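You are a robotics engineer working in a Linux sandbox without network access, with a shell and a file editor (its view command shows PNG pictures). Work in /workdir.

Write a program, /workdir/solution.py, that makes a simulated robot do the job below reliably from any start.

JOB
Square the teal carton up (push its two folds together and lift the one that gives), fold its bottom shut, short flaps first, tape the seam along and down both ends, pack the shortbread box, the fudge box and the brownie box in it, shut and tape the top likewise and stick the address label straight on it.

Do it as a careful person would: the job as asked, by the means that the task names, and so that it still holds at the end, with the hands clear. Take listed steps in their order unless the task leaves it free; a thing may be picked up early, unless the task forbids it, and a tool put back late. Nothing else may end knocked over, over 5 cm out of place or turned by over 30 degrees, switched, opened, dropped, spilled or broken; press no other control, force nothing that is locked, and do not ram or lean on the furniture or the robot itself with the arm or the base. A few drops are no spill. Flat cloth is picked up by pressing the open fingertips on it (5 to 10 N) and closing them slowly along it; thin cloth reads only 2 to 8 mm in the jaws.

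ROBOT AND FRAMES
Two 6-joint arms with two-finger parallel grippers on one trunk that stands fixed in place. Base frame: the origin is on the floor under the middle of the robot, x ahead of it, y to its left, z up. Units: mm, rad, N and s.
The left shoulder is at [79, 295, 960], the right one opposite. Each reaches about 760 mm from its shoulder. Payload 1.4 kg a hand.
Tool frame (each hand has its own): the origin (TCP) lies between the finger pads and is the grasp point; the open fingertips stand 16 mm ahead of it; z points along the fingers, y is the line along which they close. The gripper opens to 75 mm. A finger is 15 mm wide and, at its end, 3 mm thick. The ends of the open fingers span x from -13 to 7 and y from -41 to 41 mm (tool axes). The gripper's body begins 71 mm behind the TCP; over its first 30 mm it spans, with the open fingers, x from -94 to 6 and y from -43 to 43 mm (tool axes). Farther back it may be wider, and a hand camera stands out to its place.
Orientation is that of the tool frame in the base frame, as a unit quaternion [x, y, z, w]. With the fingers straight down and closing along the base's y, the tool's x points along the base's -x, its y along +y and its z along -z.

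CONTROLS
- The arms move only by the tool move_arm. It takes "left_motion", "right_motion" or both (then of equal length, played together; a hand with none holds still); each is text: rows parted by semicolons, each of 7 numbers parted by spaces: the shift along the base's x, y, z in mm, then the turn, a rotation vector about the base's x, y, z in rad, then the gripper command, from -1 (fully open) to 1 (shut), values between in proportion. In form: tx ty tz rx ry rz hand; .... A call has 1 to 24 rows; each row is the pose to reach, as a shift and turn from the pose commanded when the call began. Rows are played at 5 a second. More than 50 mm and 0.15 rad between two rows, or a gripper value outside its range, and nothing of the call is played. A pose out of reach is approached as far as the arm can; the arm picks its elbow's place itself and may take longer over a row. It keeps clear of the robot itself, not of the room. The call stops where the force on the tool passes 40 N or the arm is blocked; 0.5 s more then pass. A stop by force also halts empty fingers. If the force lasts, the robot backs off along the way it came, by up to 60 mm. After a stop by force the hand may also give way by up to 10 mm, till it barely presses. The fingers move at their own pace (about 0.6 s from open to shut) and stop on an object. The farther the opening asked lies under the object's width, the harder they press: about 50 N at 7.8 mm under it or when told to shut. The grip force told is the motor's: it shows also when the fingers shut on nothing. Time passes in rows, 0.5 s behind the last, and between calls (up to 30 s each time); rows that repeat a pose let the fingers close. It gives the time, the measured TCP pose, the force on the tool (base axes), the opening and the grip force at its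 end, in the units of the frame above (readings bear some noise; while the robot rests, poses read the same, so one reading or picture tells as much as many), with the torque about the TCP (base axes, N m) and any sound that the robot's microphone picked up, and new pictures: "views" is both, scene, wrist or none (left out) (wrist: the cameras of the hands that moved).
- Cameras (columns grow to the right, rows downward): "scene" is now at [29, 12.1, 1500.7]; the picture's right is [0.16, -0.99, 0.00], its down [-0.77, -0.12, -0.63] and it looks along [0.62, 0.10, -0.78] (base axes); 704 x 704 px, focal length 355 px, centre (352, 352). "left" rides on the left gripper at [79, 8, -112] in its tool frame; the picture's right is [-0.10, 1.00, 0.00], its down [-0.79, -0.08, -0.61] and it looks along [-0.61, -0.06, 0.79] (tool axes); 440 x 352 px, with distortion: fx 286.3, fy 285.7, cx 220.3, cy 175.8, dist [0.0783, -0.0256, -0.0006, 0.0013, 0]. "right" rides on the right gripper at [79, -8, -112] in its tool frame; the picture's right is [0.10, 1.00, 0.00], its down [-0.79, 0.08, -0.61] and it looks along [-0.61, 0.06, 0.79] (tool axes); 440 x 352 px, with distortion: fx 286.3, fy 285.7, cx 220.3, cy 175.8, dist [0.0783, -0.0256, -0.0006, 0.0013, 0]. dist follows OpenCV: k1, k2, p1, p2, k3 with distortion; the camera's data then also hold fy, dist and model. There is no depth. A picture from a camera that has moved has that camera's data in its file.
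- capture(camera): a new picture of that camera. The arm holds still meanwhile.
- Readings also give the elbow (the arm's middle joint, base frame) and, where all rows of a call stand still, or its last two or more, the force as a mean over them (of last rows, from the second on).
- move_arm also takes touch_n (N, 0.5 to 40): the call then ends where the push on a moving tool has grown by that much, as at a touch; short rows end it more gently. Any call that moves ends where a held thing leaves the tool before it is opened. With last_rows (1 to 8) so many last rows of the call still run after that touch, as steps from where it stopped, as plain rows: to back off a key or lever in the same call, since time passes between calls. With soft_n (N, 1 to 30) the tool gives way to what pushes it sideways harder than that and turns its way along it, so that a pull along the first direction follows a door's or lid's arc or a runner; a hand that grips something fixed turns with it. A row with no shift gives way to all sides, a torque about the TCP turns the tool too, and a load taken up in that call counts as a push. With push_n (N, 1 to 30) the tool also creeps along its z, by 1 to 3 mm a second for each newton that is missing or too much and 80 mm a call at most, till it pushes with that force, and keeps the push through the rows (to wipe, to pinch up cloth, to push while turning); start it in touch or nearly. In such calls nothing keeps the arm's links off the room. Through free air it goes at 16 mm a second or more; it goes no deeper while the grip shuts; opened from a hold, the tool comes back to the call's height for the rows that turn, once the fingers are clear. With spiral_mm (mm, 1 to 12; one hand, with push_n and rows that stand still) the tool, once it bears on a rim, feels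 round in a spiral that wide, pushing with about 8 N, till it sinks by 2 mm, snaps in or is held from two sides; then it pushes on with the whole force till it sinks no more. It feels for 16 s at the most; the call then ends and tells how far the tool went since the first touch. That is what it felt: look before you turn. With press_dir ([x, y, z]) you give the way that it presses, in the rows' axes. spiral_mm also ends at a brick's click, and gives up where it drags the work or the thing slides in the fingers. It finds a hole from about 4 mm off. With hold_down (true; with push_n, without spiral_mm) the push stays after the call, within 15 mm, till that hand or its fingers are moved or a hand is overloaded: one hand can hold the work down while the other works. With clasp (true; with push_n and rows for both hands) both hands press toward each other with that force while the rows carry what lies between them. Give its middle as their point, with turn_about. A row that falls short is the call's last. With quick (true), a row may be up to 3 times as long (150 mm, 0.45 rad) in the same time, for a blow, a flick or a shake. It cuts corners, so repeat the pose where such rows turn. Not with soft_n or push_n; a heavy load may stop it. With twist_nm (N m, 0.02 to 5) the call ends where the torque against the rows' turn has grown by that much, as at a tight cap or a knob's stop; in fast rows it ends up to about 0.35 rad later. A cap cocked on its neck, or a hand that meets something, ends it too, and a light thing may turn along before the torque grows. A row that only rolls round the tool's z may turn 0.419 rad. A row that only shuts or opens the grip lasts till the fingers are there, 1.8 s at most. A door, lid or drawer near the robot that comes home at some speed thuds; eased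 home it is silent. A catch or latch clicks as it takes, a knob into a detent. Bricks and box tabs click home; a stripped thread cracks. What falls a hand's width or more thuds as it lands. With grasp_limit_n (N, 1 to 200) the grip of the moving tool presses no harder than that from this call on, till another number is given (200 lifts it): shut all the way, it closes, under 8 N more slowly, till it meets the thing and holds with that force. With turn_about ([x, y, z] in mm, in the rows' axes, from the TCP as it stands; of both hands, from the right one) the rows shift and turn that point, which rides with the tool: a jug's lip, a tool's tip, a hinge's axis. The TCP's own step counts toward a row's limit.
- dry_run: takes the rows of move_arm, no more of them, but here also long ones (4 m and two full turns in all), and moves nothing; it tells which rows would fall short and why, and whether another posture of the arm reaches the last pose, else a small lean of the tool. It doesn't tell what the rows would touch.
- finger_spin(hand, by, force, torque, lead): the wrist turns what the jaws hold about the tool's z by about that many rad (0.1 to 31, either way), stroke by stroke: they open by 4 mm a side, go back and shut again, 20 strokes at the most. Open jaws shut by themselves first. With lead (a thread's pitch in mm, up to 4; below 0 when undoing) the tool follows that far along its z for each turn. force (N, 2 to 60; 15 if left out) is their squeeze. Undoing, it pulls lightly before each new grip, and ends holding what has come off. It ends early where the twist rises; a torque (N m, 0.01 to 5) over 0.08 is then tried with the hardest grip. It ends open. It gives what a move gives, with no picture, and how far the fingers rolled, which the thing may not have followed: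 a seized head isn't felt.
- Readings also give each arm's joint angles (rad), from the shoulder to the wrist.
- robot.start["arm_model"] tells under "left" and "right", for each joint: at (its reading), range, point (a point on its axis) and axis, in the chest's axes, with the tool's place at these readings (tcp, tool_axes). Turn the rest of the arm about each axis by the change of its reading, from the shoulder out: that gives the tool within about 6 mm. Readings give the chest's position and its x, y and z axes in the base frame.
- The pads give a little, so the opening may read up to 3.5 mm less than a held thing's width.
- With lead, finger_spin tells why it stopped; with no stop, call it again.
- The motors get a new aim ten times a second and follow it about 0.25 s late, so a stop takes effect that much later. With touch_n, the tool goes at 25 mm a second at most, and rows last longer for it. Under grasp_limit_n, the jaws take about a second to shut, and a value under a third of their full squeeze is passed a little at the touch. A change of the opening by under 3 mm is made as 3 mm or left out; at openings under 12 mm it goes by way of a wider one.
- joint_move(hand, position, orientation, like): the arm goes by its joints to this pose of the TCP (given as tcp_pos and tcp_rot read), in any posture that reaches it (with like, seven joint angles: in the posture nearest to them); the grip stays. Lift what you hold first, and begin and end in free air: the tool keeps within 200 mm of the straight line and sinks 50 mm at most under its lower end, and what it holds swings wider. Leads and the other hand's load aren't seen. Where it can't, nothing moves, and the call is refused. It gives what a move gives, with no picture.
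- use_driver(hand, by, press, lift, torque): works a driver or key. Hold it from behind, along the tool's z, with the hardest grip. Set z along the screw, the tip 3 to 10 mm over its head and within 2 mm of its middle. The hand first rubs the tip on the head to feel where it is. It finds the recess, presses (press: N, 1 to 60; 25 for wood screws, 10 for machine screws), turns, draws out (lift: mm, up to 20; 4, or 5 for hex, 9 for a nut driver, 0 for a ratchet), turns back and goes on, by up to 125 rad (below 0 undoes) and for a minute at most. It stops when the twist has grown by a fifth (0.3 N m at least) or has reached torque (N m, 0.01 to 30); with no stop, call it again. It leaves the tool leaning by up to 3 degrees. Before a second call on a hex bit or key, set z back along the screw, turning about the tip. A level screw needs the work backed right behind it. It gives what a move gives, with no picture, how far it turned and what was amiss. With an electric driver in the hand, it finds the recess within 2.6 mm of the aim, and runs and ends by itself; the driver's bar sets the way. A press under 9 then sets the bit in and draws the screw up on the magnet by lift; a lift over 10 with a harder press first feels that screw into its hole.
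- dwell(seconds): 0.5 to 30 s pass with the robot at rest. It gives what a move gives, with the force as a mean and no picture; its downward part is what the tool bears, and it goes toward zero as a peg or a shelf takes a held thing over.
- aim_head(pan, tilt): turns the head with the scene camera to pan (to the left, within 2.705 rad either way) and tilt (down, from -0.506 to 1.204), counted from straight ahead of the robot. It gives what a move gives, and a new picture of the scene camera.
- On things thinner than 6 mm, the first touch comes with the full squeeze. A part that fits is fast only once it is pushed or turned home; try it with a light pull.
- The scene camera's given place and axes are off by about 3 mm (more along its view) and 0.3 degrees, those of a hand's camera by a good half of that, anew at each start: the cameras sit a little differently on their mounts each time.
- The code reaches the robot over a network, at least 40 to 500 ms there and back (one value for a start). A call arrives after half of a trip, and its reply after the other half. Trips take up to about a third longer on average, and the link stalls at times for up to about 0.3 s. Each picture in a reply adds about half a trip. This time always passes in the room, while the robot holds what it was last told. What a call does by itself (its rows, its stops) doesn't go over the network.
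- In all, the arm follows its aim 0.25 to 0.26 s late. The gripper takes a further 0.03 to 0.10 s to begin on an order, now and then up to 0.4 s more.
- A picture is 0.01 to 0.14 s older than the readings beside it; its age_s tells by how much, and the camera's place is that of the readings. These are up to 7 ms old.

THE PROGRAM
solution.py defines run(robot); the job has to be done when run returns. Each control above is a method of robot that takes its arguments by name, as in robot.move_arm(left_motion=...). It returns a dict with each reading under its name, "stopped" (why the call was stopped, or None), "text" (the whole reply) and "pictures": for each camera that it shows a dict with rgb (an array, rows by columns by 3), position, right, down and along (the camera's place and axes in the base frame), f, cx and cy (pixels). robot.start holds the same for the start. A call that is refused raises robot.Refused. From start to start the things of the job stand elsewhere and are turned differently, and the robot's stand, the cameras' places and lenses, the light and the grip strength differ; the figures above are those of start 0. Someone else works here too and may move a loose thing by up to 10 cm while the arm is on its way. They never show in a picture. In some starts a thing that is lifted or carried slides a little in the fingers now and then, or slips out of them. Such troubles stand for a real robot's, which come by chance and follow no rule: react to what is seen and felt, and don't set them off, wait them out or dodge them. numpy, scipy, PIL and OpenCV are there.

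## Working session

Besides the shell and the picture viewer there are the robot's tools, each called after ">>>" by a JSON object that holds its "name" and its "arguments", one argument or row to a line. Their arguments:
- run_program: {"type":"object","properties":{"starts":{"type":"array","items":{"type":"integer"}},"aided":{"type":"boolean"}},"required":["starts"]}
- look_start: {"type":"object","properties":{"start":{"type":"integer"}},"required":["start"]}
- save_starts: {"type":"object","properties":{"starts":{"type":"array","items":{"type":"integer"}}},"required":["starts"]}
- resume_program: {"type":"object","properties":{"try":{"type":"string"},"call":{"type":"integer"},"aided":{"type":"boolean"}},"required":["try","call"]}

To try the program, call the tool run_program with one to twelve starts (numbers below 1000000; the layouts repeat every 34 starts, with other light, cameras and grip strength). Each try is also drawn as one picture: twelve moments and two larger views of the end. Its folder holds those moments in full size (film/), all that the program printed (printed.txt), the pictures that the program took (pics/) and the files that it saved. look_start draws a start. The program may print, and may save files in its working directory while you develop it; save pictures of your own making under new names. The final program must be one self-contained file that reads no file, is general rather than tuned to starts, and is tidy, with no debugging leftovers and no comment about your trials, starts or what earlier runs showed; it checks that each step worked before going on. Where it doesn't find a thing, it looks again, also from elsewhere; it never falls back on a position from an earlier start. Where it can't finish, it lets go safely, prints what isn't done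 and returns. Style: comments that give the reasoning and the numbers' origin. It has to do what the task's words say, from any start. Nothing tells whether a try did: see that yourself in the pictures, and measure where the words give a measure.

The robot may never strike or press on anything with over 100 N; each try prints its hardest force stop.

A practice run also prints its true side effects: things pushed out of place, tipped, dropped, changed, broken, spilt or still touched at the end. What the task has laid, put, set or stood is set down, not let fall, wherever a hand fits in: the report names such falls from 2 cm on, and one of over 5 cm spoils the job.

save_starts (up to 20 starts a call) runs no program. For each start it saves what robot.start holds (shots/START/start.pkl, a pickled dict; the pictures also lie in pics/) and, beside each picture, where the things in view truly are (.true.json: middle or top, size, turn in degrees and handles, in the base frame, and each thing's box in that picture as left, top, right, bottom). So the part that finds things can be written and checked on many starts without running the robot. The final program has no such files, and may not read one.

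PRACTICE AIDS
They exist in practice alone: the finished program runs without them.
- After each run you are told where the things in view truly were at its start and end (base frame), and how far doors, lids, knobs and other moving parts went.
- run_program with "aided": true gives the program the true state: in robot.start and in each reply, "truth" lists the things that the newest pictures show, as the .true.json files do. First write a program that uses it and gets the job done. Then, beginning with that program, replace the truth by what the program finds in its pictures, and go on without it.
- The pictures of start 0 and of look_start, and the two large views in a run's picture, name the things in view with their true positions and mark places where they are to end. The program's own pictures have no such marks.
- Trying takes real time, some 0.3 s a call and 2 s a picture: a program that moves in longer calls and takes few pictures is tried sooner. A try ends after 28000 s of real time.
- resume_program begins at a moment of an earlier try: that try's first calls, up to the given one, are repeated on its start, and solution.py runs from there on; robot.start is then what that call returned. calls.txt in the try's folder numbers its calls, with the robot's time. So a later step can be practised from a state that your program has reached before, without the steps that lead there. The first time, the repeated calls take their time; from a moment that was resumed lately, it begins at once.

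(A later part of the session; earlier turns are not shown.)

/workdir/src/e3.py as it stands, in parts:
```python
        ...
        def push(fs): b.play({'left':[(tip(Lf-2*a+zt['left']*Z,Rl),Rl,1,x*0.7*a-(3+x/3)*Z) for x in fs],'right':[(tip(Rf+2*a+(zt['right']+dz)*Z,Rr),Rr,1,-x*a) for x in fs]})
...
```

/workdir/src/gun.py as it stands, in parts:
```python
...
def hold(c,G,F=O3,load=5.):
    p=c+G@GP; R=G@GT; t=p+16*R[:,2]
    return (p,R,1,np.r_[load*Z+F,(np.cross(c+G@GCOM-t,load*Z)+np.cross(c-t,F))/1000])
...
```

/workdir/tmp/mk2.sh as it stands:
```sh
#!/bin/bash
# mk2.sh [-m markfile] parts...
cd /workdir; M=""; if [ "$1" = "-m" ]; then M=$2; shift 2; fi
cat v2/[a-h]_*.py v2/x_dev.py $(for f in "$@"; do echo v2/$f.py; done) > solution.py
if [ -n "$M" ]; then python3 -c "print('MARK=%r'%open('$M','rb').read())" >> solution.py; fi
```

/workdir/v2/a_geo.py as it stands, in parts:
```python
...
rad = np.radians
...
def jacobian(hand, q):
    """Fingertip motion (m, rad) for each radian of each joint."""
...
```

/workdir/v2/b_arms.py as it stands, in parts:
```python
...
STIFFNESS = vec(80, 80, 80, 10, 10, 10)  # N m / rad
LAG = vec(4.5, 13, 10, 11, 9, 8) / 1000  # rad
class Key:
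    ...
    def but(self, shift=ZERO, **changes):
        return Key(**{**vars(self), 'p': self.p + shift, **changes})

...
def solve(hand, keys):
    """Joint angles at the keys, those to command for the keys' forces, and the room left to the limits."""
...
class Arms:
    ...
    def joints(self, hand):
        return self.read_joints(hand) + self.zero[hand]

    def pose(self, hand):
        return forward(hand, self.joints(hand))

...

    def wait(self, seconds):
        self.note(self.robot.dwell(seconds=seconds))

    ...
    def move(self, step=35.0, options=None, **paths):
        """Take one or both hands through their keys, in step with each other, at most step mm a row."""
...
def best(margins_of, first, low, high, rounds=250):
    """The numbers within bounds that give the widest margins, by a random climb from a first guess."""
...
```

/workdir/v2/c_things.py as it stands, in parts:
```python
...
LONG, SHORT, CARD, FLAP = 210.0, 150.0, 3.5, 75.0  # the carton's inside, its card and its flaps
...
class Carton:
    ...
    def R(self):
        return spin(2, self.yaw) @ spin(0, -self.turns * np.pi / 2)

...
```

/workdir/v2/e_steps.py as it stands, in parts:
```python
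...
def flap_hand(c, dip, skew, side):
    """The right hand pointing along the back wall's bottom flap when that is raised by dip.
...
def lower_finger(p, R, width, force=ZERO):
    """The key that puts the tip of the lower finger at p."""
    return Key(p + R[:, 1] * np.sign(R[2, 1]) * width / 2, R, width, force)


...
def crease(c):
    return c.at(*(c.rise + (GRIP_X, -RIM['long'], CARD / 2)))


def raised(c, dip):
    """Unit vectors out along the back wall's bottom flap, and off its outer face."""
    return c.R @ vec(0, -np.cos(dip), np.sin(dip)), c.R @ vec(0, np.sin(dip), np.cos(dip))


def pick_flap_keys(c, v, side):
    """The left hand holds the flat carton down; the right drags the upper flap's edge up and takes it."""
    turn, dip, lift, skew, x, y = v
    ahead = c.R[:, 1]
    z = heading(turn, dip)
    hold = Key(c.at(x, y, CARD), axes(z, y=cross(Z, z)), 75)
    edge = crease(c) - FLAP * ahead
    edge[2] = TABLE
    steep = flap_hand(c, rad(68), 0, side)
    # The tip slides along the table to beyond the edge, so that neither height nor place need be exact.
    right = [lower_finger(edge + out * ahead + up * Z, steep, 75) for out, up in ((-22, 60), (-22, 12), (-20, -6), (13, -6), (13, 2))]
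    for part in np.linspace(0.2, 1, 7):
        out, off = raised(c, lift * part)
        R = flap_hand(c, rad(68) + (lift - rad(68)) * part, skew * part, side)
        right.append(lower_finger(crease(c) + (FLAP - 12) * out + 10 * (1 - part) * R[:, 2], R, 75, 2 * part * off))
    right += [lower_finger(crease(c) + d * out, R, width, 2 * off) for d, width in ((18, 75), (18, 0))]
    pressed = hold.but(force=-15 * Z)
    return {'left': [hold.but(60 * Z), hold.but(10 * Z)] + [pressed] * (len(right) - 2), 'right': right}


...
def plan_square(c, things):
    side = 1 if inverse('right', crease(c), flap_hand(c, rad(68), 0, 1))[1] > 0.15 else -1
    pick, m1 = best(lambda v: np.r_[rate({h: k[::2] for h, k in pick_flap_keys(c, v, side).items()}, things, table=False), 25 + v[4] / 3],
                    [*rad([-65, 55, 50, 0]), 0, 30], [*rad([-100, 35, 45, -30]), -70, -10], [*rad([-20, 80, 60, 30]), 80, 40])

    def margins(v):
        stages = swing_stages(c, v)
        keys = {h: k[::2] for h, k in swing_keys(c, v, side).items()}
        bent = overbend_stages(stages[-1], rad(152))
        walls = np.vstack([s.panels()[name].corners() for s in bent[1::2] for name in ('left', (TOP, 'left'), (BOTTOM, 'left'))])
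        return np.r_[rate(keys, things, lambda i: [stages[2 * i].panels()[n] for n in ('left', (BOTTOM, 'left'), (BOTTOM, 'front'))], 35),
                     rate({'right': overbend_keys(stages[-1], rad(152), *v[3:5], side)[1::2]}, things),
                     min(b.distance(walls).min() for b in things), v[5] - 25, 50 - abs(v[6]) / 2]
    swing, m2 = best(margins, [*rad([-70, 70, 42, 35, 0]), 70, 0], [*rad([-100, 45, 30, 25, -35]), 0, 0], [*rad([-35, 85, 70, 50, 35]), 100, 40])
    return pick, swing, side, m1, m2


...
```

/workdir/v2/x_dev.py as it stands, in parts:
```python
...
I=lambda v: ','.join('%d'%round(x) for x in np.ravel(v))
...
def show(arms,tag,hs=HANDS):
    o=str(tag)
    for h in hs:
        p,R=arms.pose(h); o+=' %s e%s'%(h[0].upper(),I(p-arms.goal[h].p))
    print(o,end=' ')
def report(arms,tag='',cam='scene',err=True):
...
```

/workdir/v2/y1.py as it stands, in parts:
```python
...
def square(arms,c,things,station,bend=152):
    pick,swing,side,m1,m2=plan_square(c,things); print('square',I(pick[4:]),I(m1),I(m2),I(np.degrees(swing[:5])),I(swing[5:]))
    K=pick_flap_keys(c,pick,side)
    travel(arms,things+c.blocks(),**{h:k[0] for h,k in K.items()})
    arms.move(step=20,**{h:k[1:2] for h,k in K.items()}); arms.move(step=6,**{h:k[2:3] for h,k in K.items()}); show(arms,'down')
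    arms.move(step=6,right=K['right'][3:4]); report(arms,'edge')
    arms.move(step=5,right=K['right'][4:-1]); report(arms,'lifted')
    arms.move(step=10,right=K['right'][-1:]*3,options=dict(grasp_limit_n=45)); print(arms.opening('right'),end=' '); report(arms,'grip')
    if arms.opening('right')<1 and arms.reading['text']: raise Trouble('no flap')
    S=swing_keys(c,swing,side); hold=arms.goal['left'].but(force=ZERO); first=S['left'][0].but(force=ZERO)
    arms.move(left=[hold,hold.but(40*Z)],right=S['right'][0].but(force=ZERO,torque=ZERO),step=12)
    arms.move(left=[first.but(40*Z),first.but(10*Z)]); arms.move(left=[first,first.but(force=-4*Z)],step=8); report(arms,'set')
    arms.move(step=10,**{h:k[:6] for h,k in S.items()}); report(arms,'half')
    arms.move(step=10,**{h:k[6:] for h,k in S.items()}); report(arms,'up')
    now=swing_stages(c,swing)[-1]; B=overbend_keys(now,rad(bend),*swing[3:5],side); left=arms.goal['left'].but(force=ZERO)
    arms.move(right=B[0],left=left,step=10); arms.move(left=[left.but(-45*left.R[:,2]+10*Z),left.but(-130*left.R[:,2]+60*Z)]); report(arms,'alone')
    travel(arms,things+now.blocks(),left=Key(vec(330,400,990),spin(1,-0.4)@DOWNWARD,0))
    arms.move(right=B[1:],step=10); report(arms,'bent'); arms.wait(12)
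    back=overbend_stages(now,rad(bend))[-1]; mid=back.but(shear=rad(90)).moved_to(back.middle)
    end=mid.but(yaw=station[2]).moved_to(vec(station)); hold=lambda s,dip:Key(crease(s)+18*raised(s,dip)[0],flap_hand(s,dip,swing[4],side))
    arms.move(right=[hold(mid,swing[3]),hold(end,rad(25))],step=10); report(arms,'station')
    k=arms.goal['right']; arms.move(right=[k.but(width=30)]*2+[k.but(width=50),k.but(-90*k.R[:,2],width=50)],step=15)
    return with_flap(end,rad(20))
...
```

```bash
cd /workdir; python3 - <<'E'
s=open('v2/e_steps.py').read()
s=s.replace("((-22, 60), (-22, 12), (-20, -6), (13, -6), (13, 2))","((-25, 60), (-25, 12), (-25, -6), (-22, 5), (-8, 3.5), (14, 3.5), (15, 9))")
open('v2/e_steps.py','w').write(s)
s=open('v2/y1.py').read()
s=s.replace("""    arms.move(step=6,right=K['right'][3:4]); report(arms,'edge')
    arms.move(step=5,right=K['right'][4:-1]); report(arms,'lifted')
""","""    dz=(arms.pose('right')[0]-arms.goal['right'].p)[2]-6; R=[k.but(dz*Z) for k in K['right']]
    arms.move(step=6,right=R[3:5]); show(arms,'hover'); dz=(arms.pose('right')[0]-arms.goal['right'].p)[2]
    arms.move(step=5,right=R[5].but(-dz*Z)); report(arms,'edge')
    arms.move(step=4,right=R[6:9]); report(arms,'first')
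    arms.move(step=6,right=R[9:-1]); report(arms,'lifted')
""")
open('v2/y1.py','w').write(s)
E
tmp/mk2.sh y1 r1; python3 tmp/fake2.py 24 2>&1 | tail -2
```

```text
sim 87 s, cpu 9 s
```

>>> {"name": "run_program", "arguments": {
  "starts": [24],
  "aided": true
}}

```text
start 24: the program ran to its end; ended at 31 s after 15 calls; force stops 0; side effects: oc carton left is still touched; oc carton left top is still touched; picture: runs/033_start24/film.png
truly, at the start (base frame, mm): teal carton middle [475.0, -55.0, 742.0], turned -90.0 degrees; shortbread box middle [335.0, 226.0, 759.0], turned 105.0 degrees; teal carton inside top [430.0, -55.0, 818.0], turned -90.0 degrees; fudge box middle [483.0, 241.0, 756.0], turned 157.0 degrees; brownie box middle [641.0, -105.0, 758.0], turned -86.0 degrees; address label middle [593.0, 195.0, 815.0], turned -90.0 degrees; teal carton back bottom flap middle [386.0, -205.0, 751.0], turned to 0.0 degrees (shut 90.0, open 0.0); teal carton front bottom flap middle [386.0, -55.0, 742.0], turned to 0.0 degrees (shut 90.0, open 0.0); teal carton left bottom flap middle [390.0, -25.0, 748.0], turned to 0.0 degrees (shut 90.0, open 0.0); teal carton back wall middle [475.0, -205.0, 751.0], turned to 178.0 degrees (shut 90.0, open 0.0); swirl lollipop middle [448.0, 408.0, 779.0], turned -90.0 degrees; peppermint stick middle [401.0, 408.0, 772.0], turned 0.0 degrees; teal carton left wall middle [475.0, -25.0, 748.0], turned to 2.0 degrees (shut 90.0, open 0.0); teal carton back top flap middle [564.0, -205.0, 751.0], turned to 0.0 degrees (shut 90.0, open 0.0); green-dotted tree biscuit middle [555.0, 386.0, 783.0], turned 0.0 degrees; label feeder middle [631.0, 195.0, 777.0], turned -90.0 degrees
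truly, at the end (base frame, mm): teal carton middle [476.0, -56.0, 742.0], turned -90.0 degrees; shortbread box middle [335.0, 226.0, 759.0], turned 105.0 degrees; fudge box middle [483.0, 241.0, 756.0], turned 157.0 degrees; brownie box middle [641.0, -105.0, 758.0], turned -86.0 degrees; address label middle [593.0, 195.0, 815.0], turned -90.0 degrees; teal carton left wall middle [476.0, -26.0, 748.0], turned to 2.0 degrees (shut 90.0, open 0.0); teal carton back bottom flap middle [388.0, -206.0, 751.0], turned to 0.5 degrees (shut 90.0, open 0.0); teal carton front top flap middle [565.0, -55.0, 742.0], turned to 0.0 degrees (shut 90.0, open 0.0); teal carton left top flap middle [561.0, -25.0, 748.0], turned to 0.3 degrees (shut 90.0, open 0.0); teal carton back wall middle [477.0, -206.0, 751.0], turned to 178.0 degrees (shut 90.0, open 0.0); teal carton left bottom flap middle [391.0, -26.0, 748.0], turned to 0.0 degrees (shut 90.0, open 0.0); teal carton front bottom flap middle [387.0, -56.0, 742.0], turned to 0.0 degrees (shut 90.0, open 0.0); teal carton back top flap middle [566.0, -205.0, 751.0], turned to 0.0 degrees (shut 90.0, open 0.0); label feeder middle [631.0, 195.0, 777.0], turned -90.0 degrees; carton leaflet middle [789.0, -80.0, 873.0], turned -90.0 degrees; green-dotted tree biscuit middle [555.0, 386.0, 783.0], turned 0.0 degrees
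truly, parts that move: teal carton back bottom flap turns from 90 (shut) to 0 (open) degrees: 0 at the start, -7.3 to 0.5 on the way, 0.5 at the end; teal carton front bottom flap turns from 90 (shut) to 0 (open) degrees: 0 at the start, 0 to 0 on the way, 0 at the end; teal carton left bottom flap turns from 90 (shut) to 0 (open) degrees: 0 at the start, 0 to 0 on the way, 0 at the end; teal carton back wall turns from 90 (shut) to 0 (open) degrees: 178 at the start, 178 to 178 on the way, 178 at the end; teal carton left wall turns from 90 (shut) to 0 (open) degrees: 2 at the start, 2 to 2 on the way, 2 at the end; teal carton back top flap turns from 90 (shut) to 0 (open) degrees: 0 at the start, 0 to 0 on the way, 0 at the end; teal carton left top flap turns from 90 (shut) to 0 (open) degrees: 0 at the start, 0 to 0.3 on the way, 0.3 at the end; teal carton front top flap turns from 90 (shut) to 0 (open) degrees: 0 at the start, 0 to 0 on the way, 0 at the end
 L e-1,-1,0 R e2,-2,1 # | 475,-55,742 y-90 t0
square 6,40 79,68,61,135,30,27 54,51,41,29,54,98,60,56,65,99,74,110,27,28,50 -87,81,30,50,1 53,0
down L e-7,1,1 R e-2,-1,10 hover L e-8,2,-1 R e-2,-1,0 edge L e-8,2,-1 R e-13,-2,-4 # lw=2 | 475,-55,742 y-90 t0
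first L e-8,2,-1 R e-15,-3,-11 # bbf=-7 lw=2 | 475,-55,742 y-90 t0
lifted L e-7,1,0 R e13,3,13 # lw=2 | 476,-56,742 y-90 t0
0.0 grip L e-7,1,0 R e12,4,11 # lw=2 | 476,-56,742 y-90 t0
TROUBLE no flap [868, 912, 886]
```

```bash
cd /workdir; python3 - <<'E'
s=open('v2/e_steps.py').read()
s=s.replace("(-8, 3.5), (14, 3.5), (15, 9))]","(-8, 3.5), (8, 3.5))]\n    right.append(right[-1].but(force=4.5 * ahead))")
s=s.replace("""    for part in np.linspace(0.2, 1, 7):""","""    for part in np.linspace(0.1, 1, 8):""")
s=s.replace("crease(c) + (FLAP - 12) * out + 10 * (1 - part) * R[:, 2], R, 75, 2 * part * off)","crease(c) + (FLAP - 8) * out + 8 * (1 - part) * R[:, 2], R, 75,\n                                  (4.5 - 3 * part) * ahead + 3 * min(1, 4 * part) * off)")
open('v2/e_steps.py','w').write(s)
s=open('v2/y1.py').read()
s=s.replace("""right=R[5].but(-dz*Z))""","""right=[k.but(-dz*Z) for k in R[5:7]])""").replace("R[6:9]","R[7:10]").replace("R[9:-1]); report(arms,'lifted')","R[10:-2]); report(arms,'lifted'); arms.move(step=8,right=R[-2])")
open('v2/y1.py','w').write(s)
E
tmp/mk2.sh y1 r1; python3 tmp/fake2.py 24 2>&1 | tail -2
```

```text
sim 90 s, cpu 9 s
```

>>> {"name": "run_program", "arguments": {
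  "starts": [24],
  "aided": true
}}

```text
start 24: the program ran to its end; ended at 34 s after 16 calls; force stops 0; side effects: oc carton left is still touched; oc carton left top is still touched; picture: runs/034_start24/film.png
truly, at the start (base frame, mm): teal carton middle [475.0, -55.0, 742.0], turned -90.0 degrees; shortbread box middle [335.0, 226.0, 759.0], turned 105.0 degrees; teal carton inside top [430.0, -55.0, 818.0], turned -90.0 degrees; fudge box middle [483.0, 241.0, 756.0], turned 157.0 degrees; brownie box middle [641.0, -105.0, 758.0], turned -86.0 degrees; address label middle [593.0, 195.0, 815.0], turned -90.0 degrees; teal carton back bottom flap middle [386.0, -205.0, 751.0], turned to 0.0 degrees (shut 90.0, open 0.0); teal carton front bottom flap middle [386.0, -55.0, 742.0], turned to 0.0 degrees (shut 90.0, open 0.0); teal carton left bottom flap middle [390.0, -25.0, 748.0], turned to 0.0 degrees (shut 90.0, open 0.0); teal carton back wall middle [475.0, -205.0, 751.0], turned to 178.0 degrees (shut 90.0, open 0.0); swirl lollipop middle [448.0, 408.0, 779.0], turned -90.0 degrees; peppermint stick middle [401.0, 408.0, 772.0], turned 0.0 degrees; teal carton left wall middle [475.0, -25.0, 748.0], turned to 2.0 degrees (shut 90.0, open 0.0); teal carton back top flap middle [564.0, -205.0, 751.0], turned to 0.0 degrees (shut 90.0, open 0.0); green-dotted tree biscuit middle [555.0, 386.0, 783.0], turned 0.0 degrees; label feeder middle [631.0, 195.0, 777.0], turned -90.0 degrees
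truly, at the end (base frame, mm): teal carton middle [483.0, -58.0, 742.0], turned -86.0 degrees; shortbread box middle [335.0, 226.0, 759.0], turned 105.0 degrees; fudge box middle [483.0, 241.0, 756.0], turned 157.0 degrees; brownie box middle [641.0, -105.0, 758.0], turned -86.0 degrees; address label middle [593.0, 195.0, 815.0], turned -90.0 degrees; teal carton back bottom flap middle [406.0, -214.0, 751.0], turned to 0.3 degrees (shut 90.0, open 0.0); teal carton left wall middle [481.0, -28.0, 748.0], turned to 2.0 degrees (shut 90.0, open 0.0); teal carton front top flap middle [572.0, -51.0, 742.0], turned to -0.0 degrees (shut 90.0, open 0.0); teal carton left top flap middle [566.0, -22.0, 748.0], turned to 0.3 degrees (shut 90.0, open 0.0); teal carton back wall middle [494.0, -207.0, 751.0], turned to 178.0 degrees (shut 90.0, open 0.0); teal carton left bottom flap middle [396.0, -34.0, 748.0], turned to 0.0 degrees (shut 90.0, open 0.0); teal carton front bottom flap middle [395.0, -64.0, 742.0], turned to 0.0 degrees (shut 90.0, open 0.0); teal carton back top flap middle [583.0, -201.0, 751.0], turned to 0.0 degrees (shut 90.0, open 0.0); carton leaflet middle [789.0, -80.0, 873.0], turned -90.0 degrees; label feeder middle [631.0, 195.0, 777.0], turned -90.0 degrees; green-dotted tree biscuit middle [555.0, 386.0, 783.0], turned 0.0 degrees
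truly, parts that move: teal carton back bottom flap turns from 90 (shut) to 0 (open) degrees: 0 at the start, -14.4 to 0.4 on the way, 0.3 at the end; teal carton front bottom flap turns from 90 (shut) to 0 (open) degrees: 0 at the start, 0 to 0 on the way, 0 at the end; teal carton left bottom flap turns from 90 (shut) to 0 (open) degrees: 0 at the start, 0 to 0 on the way, 0 at the end; teal carton back wall turns from 90 (shut) to 0 (open) degrees: 178 at the start, 178 to 178 on the way, 178 at the end; teal carton left wall turns from 90 (shut) to 0 (open) degrees: 2 at the start, 2 to 2 on the way, 2 at the end; teal carton back top flap turns from 90 (shut) to 0 (open) degrees: 0 at the start, 0 to 0 on the way, 0 at the end; teal carton left top flap turns from 90 (shut) to 0 (open) degrees: 0 at the start, 0 to 0.3 on the way, 0.3 at the end; teal carton front top flap turns from 90 (shut) to 0 (open) degrees: 0 at the start, 0 to 0 on the way, -0 at the end
 L e-1,-1,0 R e2,-2,1 # | 475,-55,742 y-90 t0
square 14,33 56,52,51,135,38,30 54,51,41,29,54,98,60,56,65,99,74,110,27,28,50 -87,81,30,50,1 53,0
down L e-4,0,2 R e-2,-1,10 hover L e-4,0,2 R e-2,-1,-1 edge L e-4,0,2 R e-5,-2,-3 # lw=2 | 475,-55,742 y-90 t0
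first L e-4,0,2 R e5,-7,2 # bbf=-14 lw=2 | 483,-58,742 y-86 t0
lifted L e-4,0,2 R e25,8,28 # lw=2 | 483,-58,742 y-86 t0
0.0 grip L e-4,-1,3 R e11,4,11 # lw=2 | 483,-58,742 y-86 t0
TROUBLE no flap [870, 914, 888]
```

```bash
cd /workdir; python3 - <<'E'
s=open('v2/e_steps.py').read()
a=s.index("    steep = flap_hand(c, rad(68)"); b=s.index("    pressed = hold.but")
s=s[:a]+'''    R = flap_hand(c, lift, 0, side)
    # The tip hovers just over the table, wedges itself under the flap and carries that up on its inner face.
    right = [lower_finger(edge + out * ahead + up * Z, R, 75) for out, up in ((-25, 60), (-25, 12), (-25, -6), (-22, 5), (-8, 3.5), (10, 3.5))]
    for part in np.linspace(0.2, 1, 7):
        out, off = raised(c, lift * part)
        R = flap_hand(c, lift, skew * part, side)
        force = 3 * min(1, 3 * part) * raised(c, max(lift * part, lift - rad(10)))[1]
        right.append(lower_finger(crease(c) + FLAP * out + (20 + 12 * part) * R[:, 2], R, 75, force))
    right += [lower_finger(crease(c) + 18 * out, R, width, 2 * off) for width in (75, 0)]
'''+s[b:]
s=s.replace("force=-15 * Z","force=-18 * Z").replace("25 + v[4] / 3]","25 + v[4] / 3, 100 - 85 * v[2]]").replace("rad([-100, 35, 45, -30])","rad([-100, 35, 42, -30])").replace("rad([-20, 80, 60, 30])","rad([-20, 80, 62, 30])").replace("flap_hand(c, rad(68), 0, 1)","flap_hand(c, rad(55), 0, 1)")
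open('v2/e_steps.py','w').write(s)
s=open('v2/y1.py').read()
s=s.replace("R[5:7]","R[5:6]").replace("R[7:10]","R[6:8]").replace("R[10:-2]","R[8:-2]").replace("I(pick[4:]),","I(np.degrees(pick[:4])),I(pick[4:]),")
open('v2/y1.py','w').write(s)
s=open('v2/b_arms.py').read()
s=s.replace('''    def wait(self''','''    def push(self, hand):
        """The force at the fingertips, from how far the joints are sprung; the wrist's tell it best."""
        q, aim, _ = solve(hand, [self.goal[hand]])
        torque = STIFFNESS * (aim[0] - self.joints(hand))
        doubt = STIFFNESS * LAG
        return np.linalg.lstsq(jacobian(hand, q[0])[:, :3] / doubt[:, None], torque / doubt, rcond=None)[0]

    def wait(self''')
open('v2/b_arms.py','w').write(s)
s=open('v2/x_dev.py').read()
s=s.replace("""o+=' %s e%s'%(h[0].upper(),I(p-arms.goal[h].p))""","""o+=' %s e%s f%s'%(h[0].upper(),I(p-arms.goal[h].p),','.join('%.1f'%v for v in arms.push(h)))""")
open('v2/x_dev.py','w').write(s)
E
tmp/mk2.sh y1 r1; python3 tmp/fake2.py 24 2>&1 | cut -c1-200
```

```text
.  square -90,35,45,21 48,30 77,53,30,109,49,41,34 66,42,41,27,55,97,60,56,64,98,74,110,27,27,50 -77,82,30,50,0 52,0
. edge . first . lifted 0.0 . grip . set . half . up . alone . bent . station . free MARK sq 35
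roll 21,29,50,37,22,26,45,40,164 10,34,45,23,36,37 -6,15
. clasp . mid . down . stood MARK stood 47

sim 91 s, cpu 9 s
```

>>> {"name": "run_program", "arguments": {
  "starts": [24],
  "aided": true
}}

```text
start 24: the program ran to its end; ended at 20 s after 6 calls; force stops 0; side effects: oc carton left is still touched; picture: runs/035_start24/film.png
truly, at the start (base frame, mm): teal carton middle [475.0, -55.0, 742.0], turned -90.0 degrees; shortbread box middle [335.0, 226.0, 759.0], turned 105.0 degrees; teal carton inside top [430.0, -55.0, 818.0], turned -90.0 degrees; fudge box middle [483.0, 241.0, 756.0], turned 157.0 degrees; brownie box middle [641.0, -105.0, 758.0], turned -86.0 degrees; address label middle [593.0, 195.0, 815.0], turned -90.0 degrees; teal carton back bottom flap middle [386.0, -205.0, 751.0], turned to 0.0 degrees (shut 90.0, open 0.0); teal carton front bottom flap middle [386.0, -55.0, 742.0], turned to 0.0 degrees (shut 90.0, open 0.0); teal carton left bottom flap middle [390.0, -25.0, 748.0], turned to 0.0 degrees (shut 90.0, open 0.0); teal carton back wall middle [475.0, -205.0, 751.0], turned to 178.0 degrees (shut 90.0, open 0.0); swirl lollipop middle [448.0, 408.0, 779.0], turned -90.0 degrees; peppermint stick middle [401.0, 408.0, 772.0], turned 0.0 degrees; teal carton left wall middle [475.0, -25.0, 748.0], turned to 2.0 degrees (shut 90.0, open 0.0); teal carton back top flap middle [564.0, -205.0, 751.0], turned to 0.0 degrees (shut 90.0, open 0.0); green-dotted tree biscuit middle [555.0, 386.0, 783.0], turned 0.0 degrees; label feeder middle [631.0, 195.0, 777.0], turned -90.0 degrees
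truly, at the end (base frame, mm): teal carton middle [475.0, -56.0, 742.0], turned -90.0 degrees; shortbread box middle [335.0, 226.0, 759.0], turned 105.0 degrees; fudge box middle [483.0, 241.0, 756.0], turned 157.0 degrees; brownie box middle [641.0, -105.0, 758.0], turned -86.0 degrees; address label middle [593.0, 195.0, 815.0], turned -90.0 degrees; teal carton back bottom flap middle [386.0, -206.0, 751.0], turned to 0.0 degrees (shut 90.0, open 0.0); teal carton left wall middle [475.0, -26.0, 748.0], turned to 2.0 degrees (shut 90.0, open 0.0); teal carton right bottom flap middle [390.0, -236.0, 744.0], turned to -0.0 degrees (shut 90.0, open 0.0); teal carton front top flap middle [564.0, -56.0, 742.0], turned to 0.0 degrees (shut 90.0, open 0.0); teal carton left top flap middle [560.0, -26.0, 748.0], turned to 0.4 degrees (shut 90.0, open 0.0); teal carton back wall middle [475.0, -206.0, 751.0], turned to 178.0 degrees (shut 90.0, open 0.0); teal carton front bottom flap middle [386.0, -56.0, 742.0], turned to 0.0 degrees (shut 90.0, open 0.0); teal carton left bottom flap middle [390.0, -26.0, 748.0], turned to 0.0 degrees (shut 90.0, open 0.0); teal carton back top flap middle [564.0, -206.0, 751.0], turned to 0.0 degrees (shut 90.0, open 0.0); carton leaflet middle [789.0, -80.0, 873.0], turned -90.0 degrees; label feeder middle [631.0, 195.0, 777.0], turned -90.0 degrees
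truly, parts that move: teal carton back bottom flap turns from 90 (shut) to 0 (open) degrees: 0 at the start, 0 to 0 on the way, 0 at the end; teal carton front bottom flap turns from 90 (shut) to 0 (open) degrees: 0 at the start, 0 to 0 on the way, 0 at the end; teal carton left bottom flap turns from 90 (shut) to 0 (open) degrees: 0 at the start, 0 to 0 on the way, 0 at the end; teal carton back wall turns from 90 (shut) to 0 (open) degrees: 178 at the start, 178 to 178 on the way, 178 at the end; teal carton left wall turns from 90 (shut) to 0 (open) degrees: 2 at the start, 2 to 2 on the way, 2 at the end; teal carton back top flap turns from 90 (shut) to 0 (open) degrees: 0 at the start, 0 to 0 on the way, 0 at the end; teal carton front top flap turns from 90 (shut) to 0 (open) degrees: 0 at the start, 0 to 0 on the way, 0 at the end; teal carton left top flap turns from 90 (shut) to 0 (open) degrees: 0 at the start, 0 to 0.4 on the way, 0.4 at the end
 L e-1,-1,0 f-0.0,0.1,0.1 R e2,-2,1 f-0.0,0.2,-0.4 # | 475,-55,742 y-90 t0
square -90,35,45,21 48,30 77,53,30,109,49,41,34 54,51,41,29,54,98,60,56,65,99,74,110,27,28,50 -87,81,30,50,1 53,0
TROUBLE stopped in row 8 (left hand): the arm was blocked (hand on something outside); the commanded pose is now the measured one [876, 920, 887, 307, 335]
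```

```bash
cd /workdir; ls; ls v2 tmp src; wc -l v2/*.py; cat tmp/mk2.sh
```

```text
pics
runs
shots
solution.py
src
start0
tmp
v2
src:
base.py
e1.py
e10.py
e11.py
e2.py
e3.py
e4.py
e5.py
e6.py
e7.py
e8.py
e9.py
gun.py
mover.py
sq.py

tmp:
a.png
alltruth.py
col.py
col2.py
fake.py
fake2.py
fr.py
g1.py
guard.pkl
k1.py
kin0.py
last.sh
lay.py
lay2.py
layouts.pkl
lib2.py
m0.png
m1.png
m2.png
mark_gun.pkl
mark_laid.pkl
mark_sq.pkl
mark_stood.pkl
mk.sh
mk2.sh
mont.py
out.sh
pnp.pkl
pnp.py
pnp2.py
pnplib.py
s.png
sheet.py
t.py
vis.py
z.py

v2:
a_geo.py
b_arms.py
c_things.py
e_steps.py
r1.py
x_dev.py
y1.py
  195 v2/a_geo.py
  293 v2/b_arms.py
   74 v2/c_things.py
  241 v2/e_steps.py
    7 v2/r1.py
   76 v2/x_dev.py
   37 v2/y1.py
  923 total
#!/bin/bash
# mk2.sh [-m markfile] parts...
cd /workdir; M=""; if [ "$1" = "-m" ]; then M=$2; shift 2; fi
cat v2/[a-h]_*.py v2/x_dev.py $(for f in "$@"; do echo v2/$f.py; done) > solution.py
if [ -n "$M" ]; then python3 -c "print('MARK=%r'%open('$M','rb').read())" >> solution.py; fi
```

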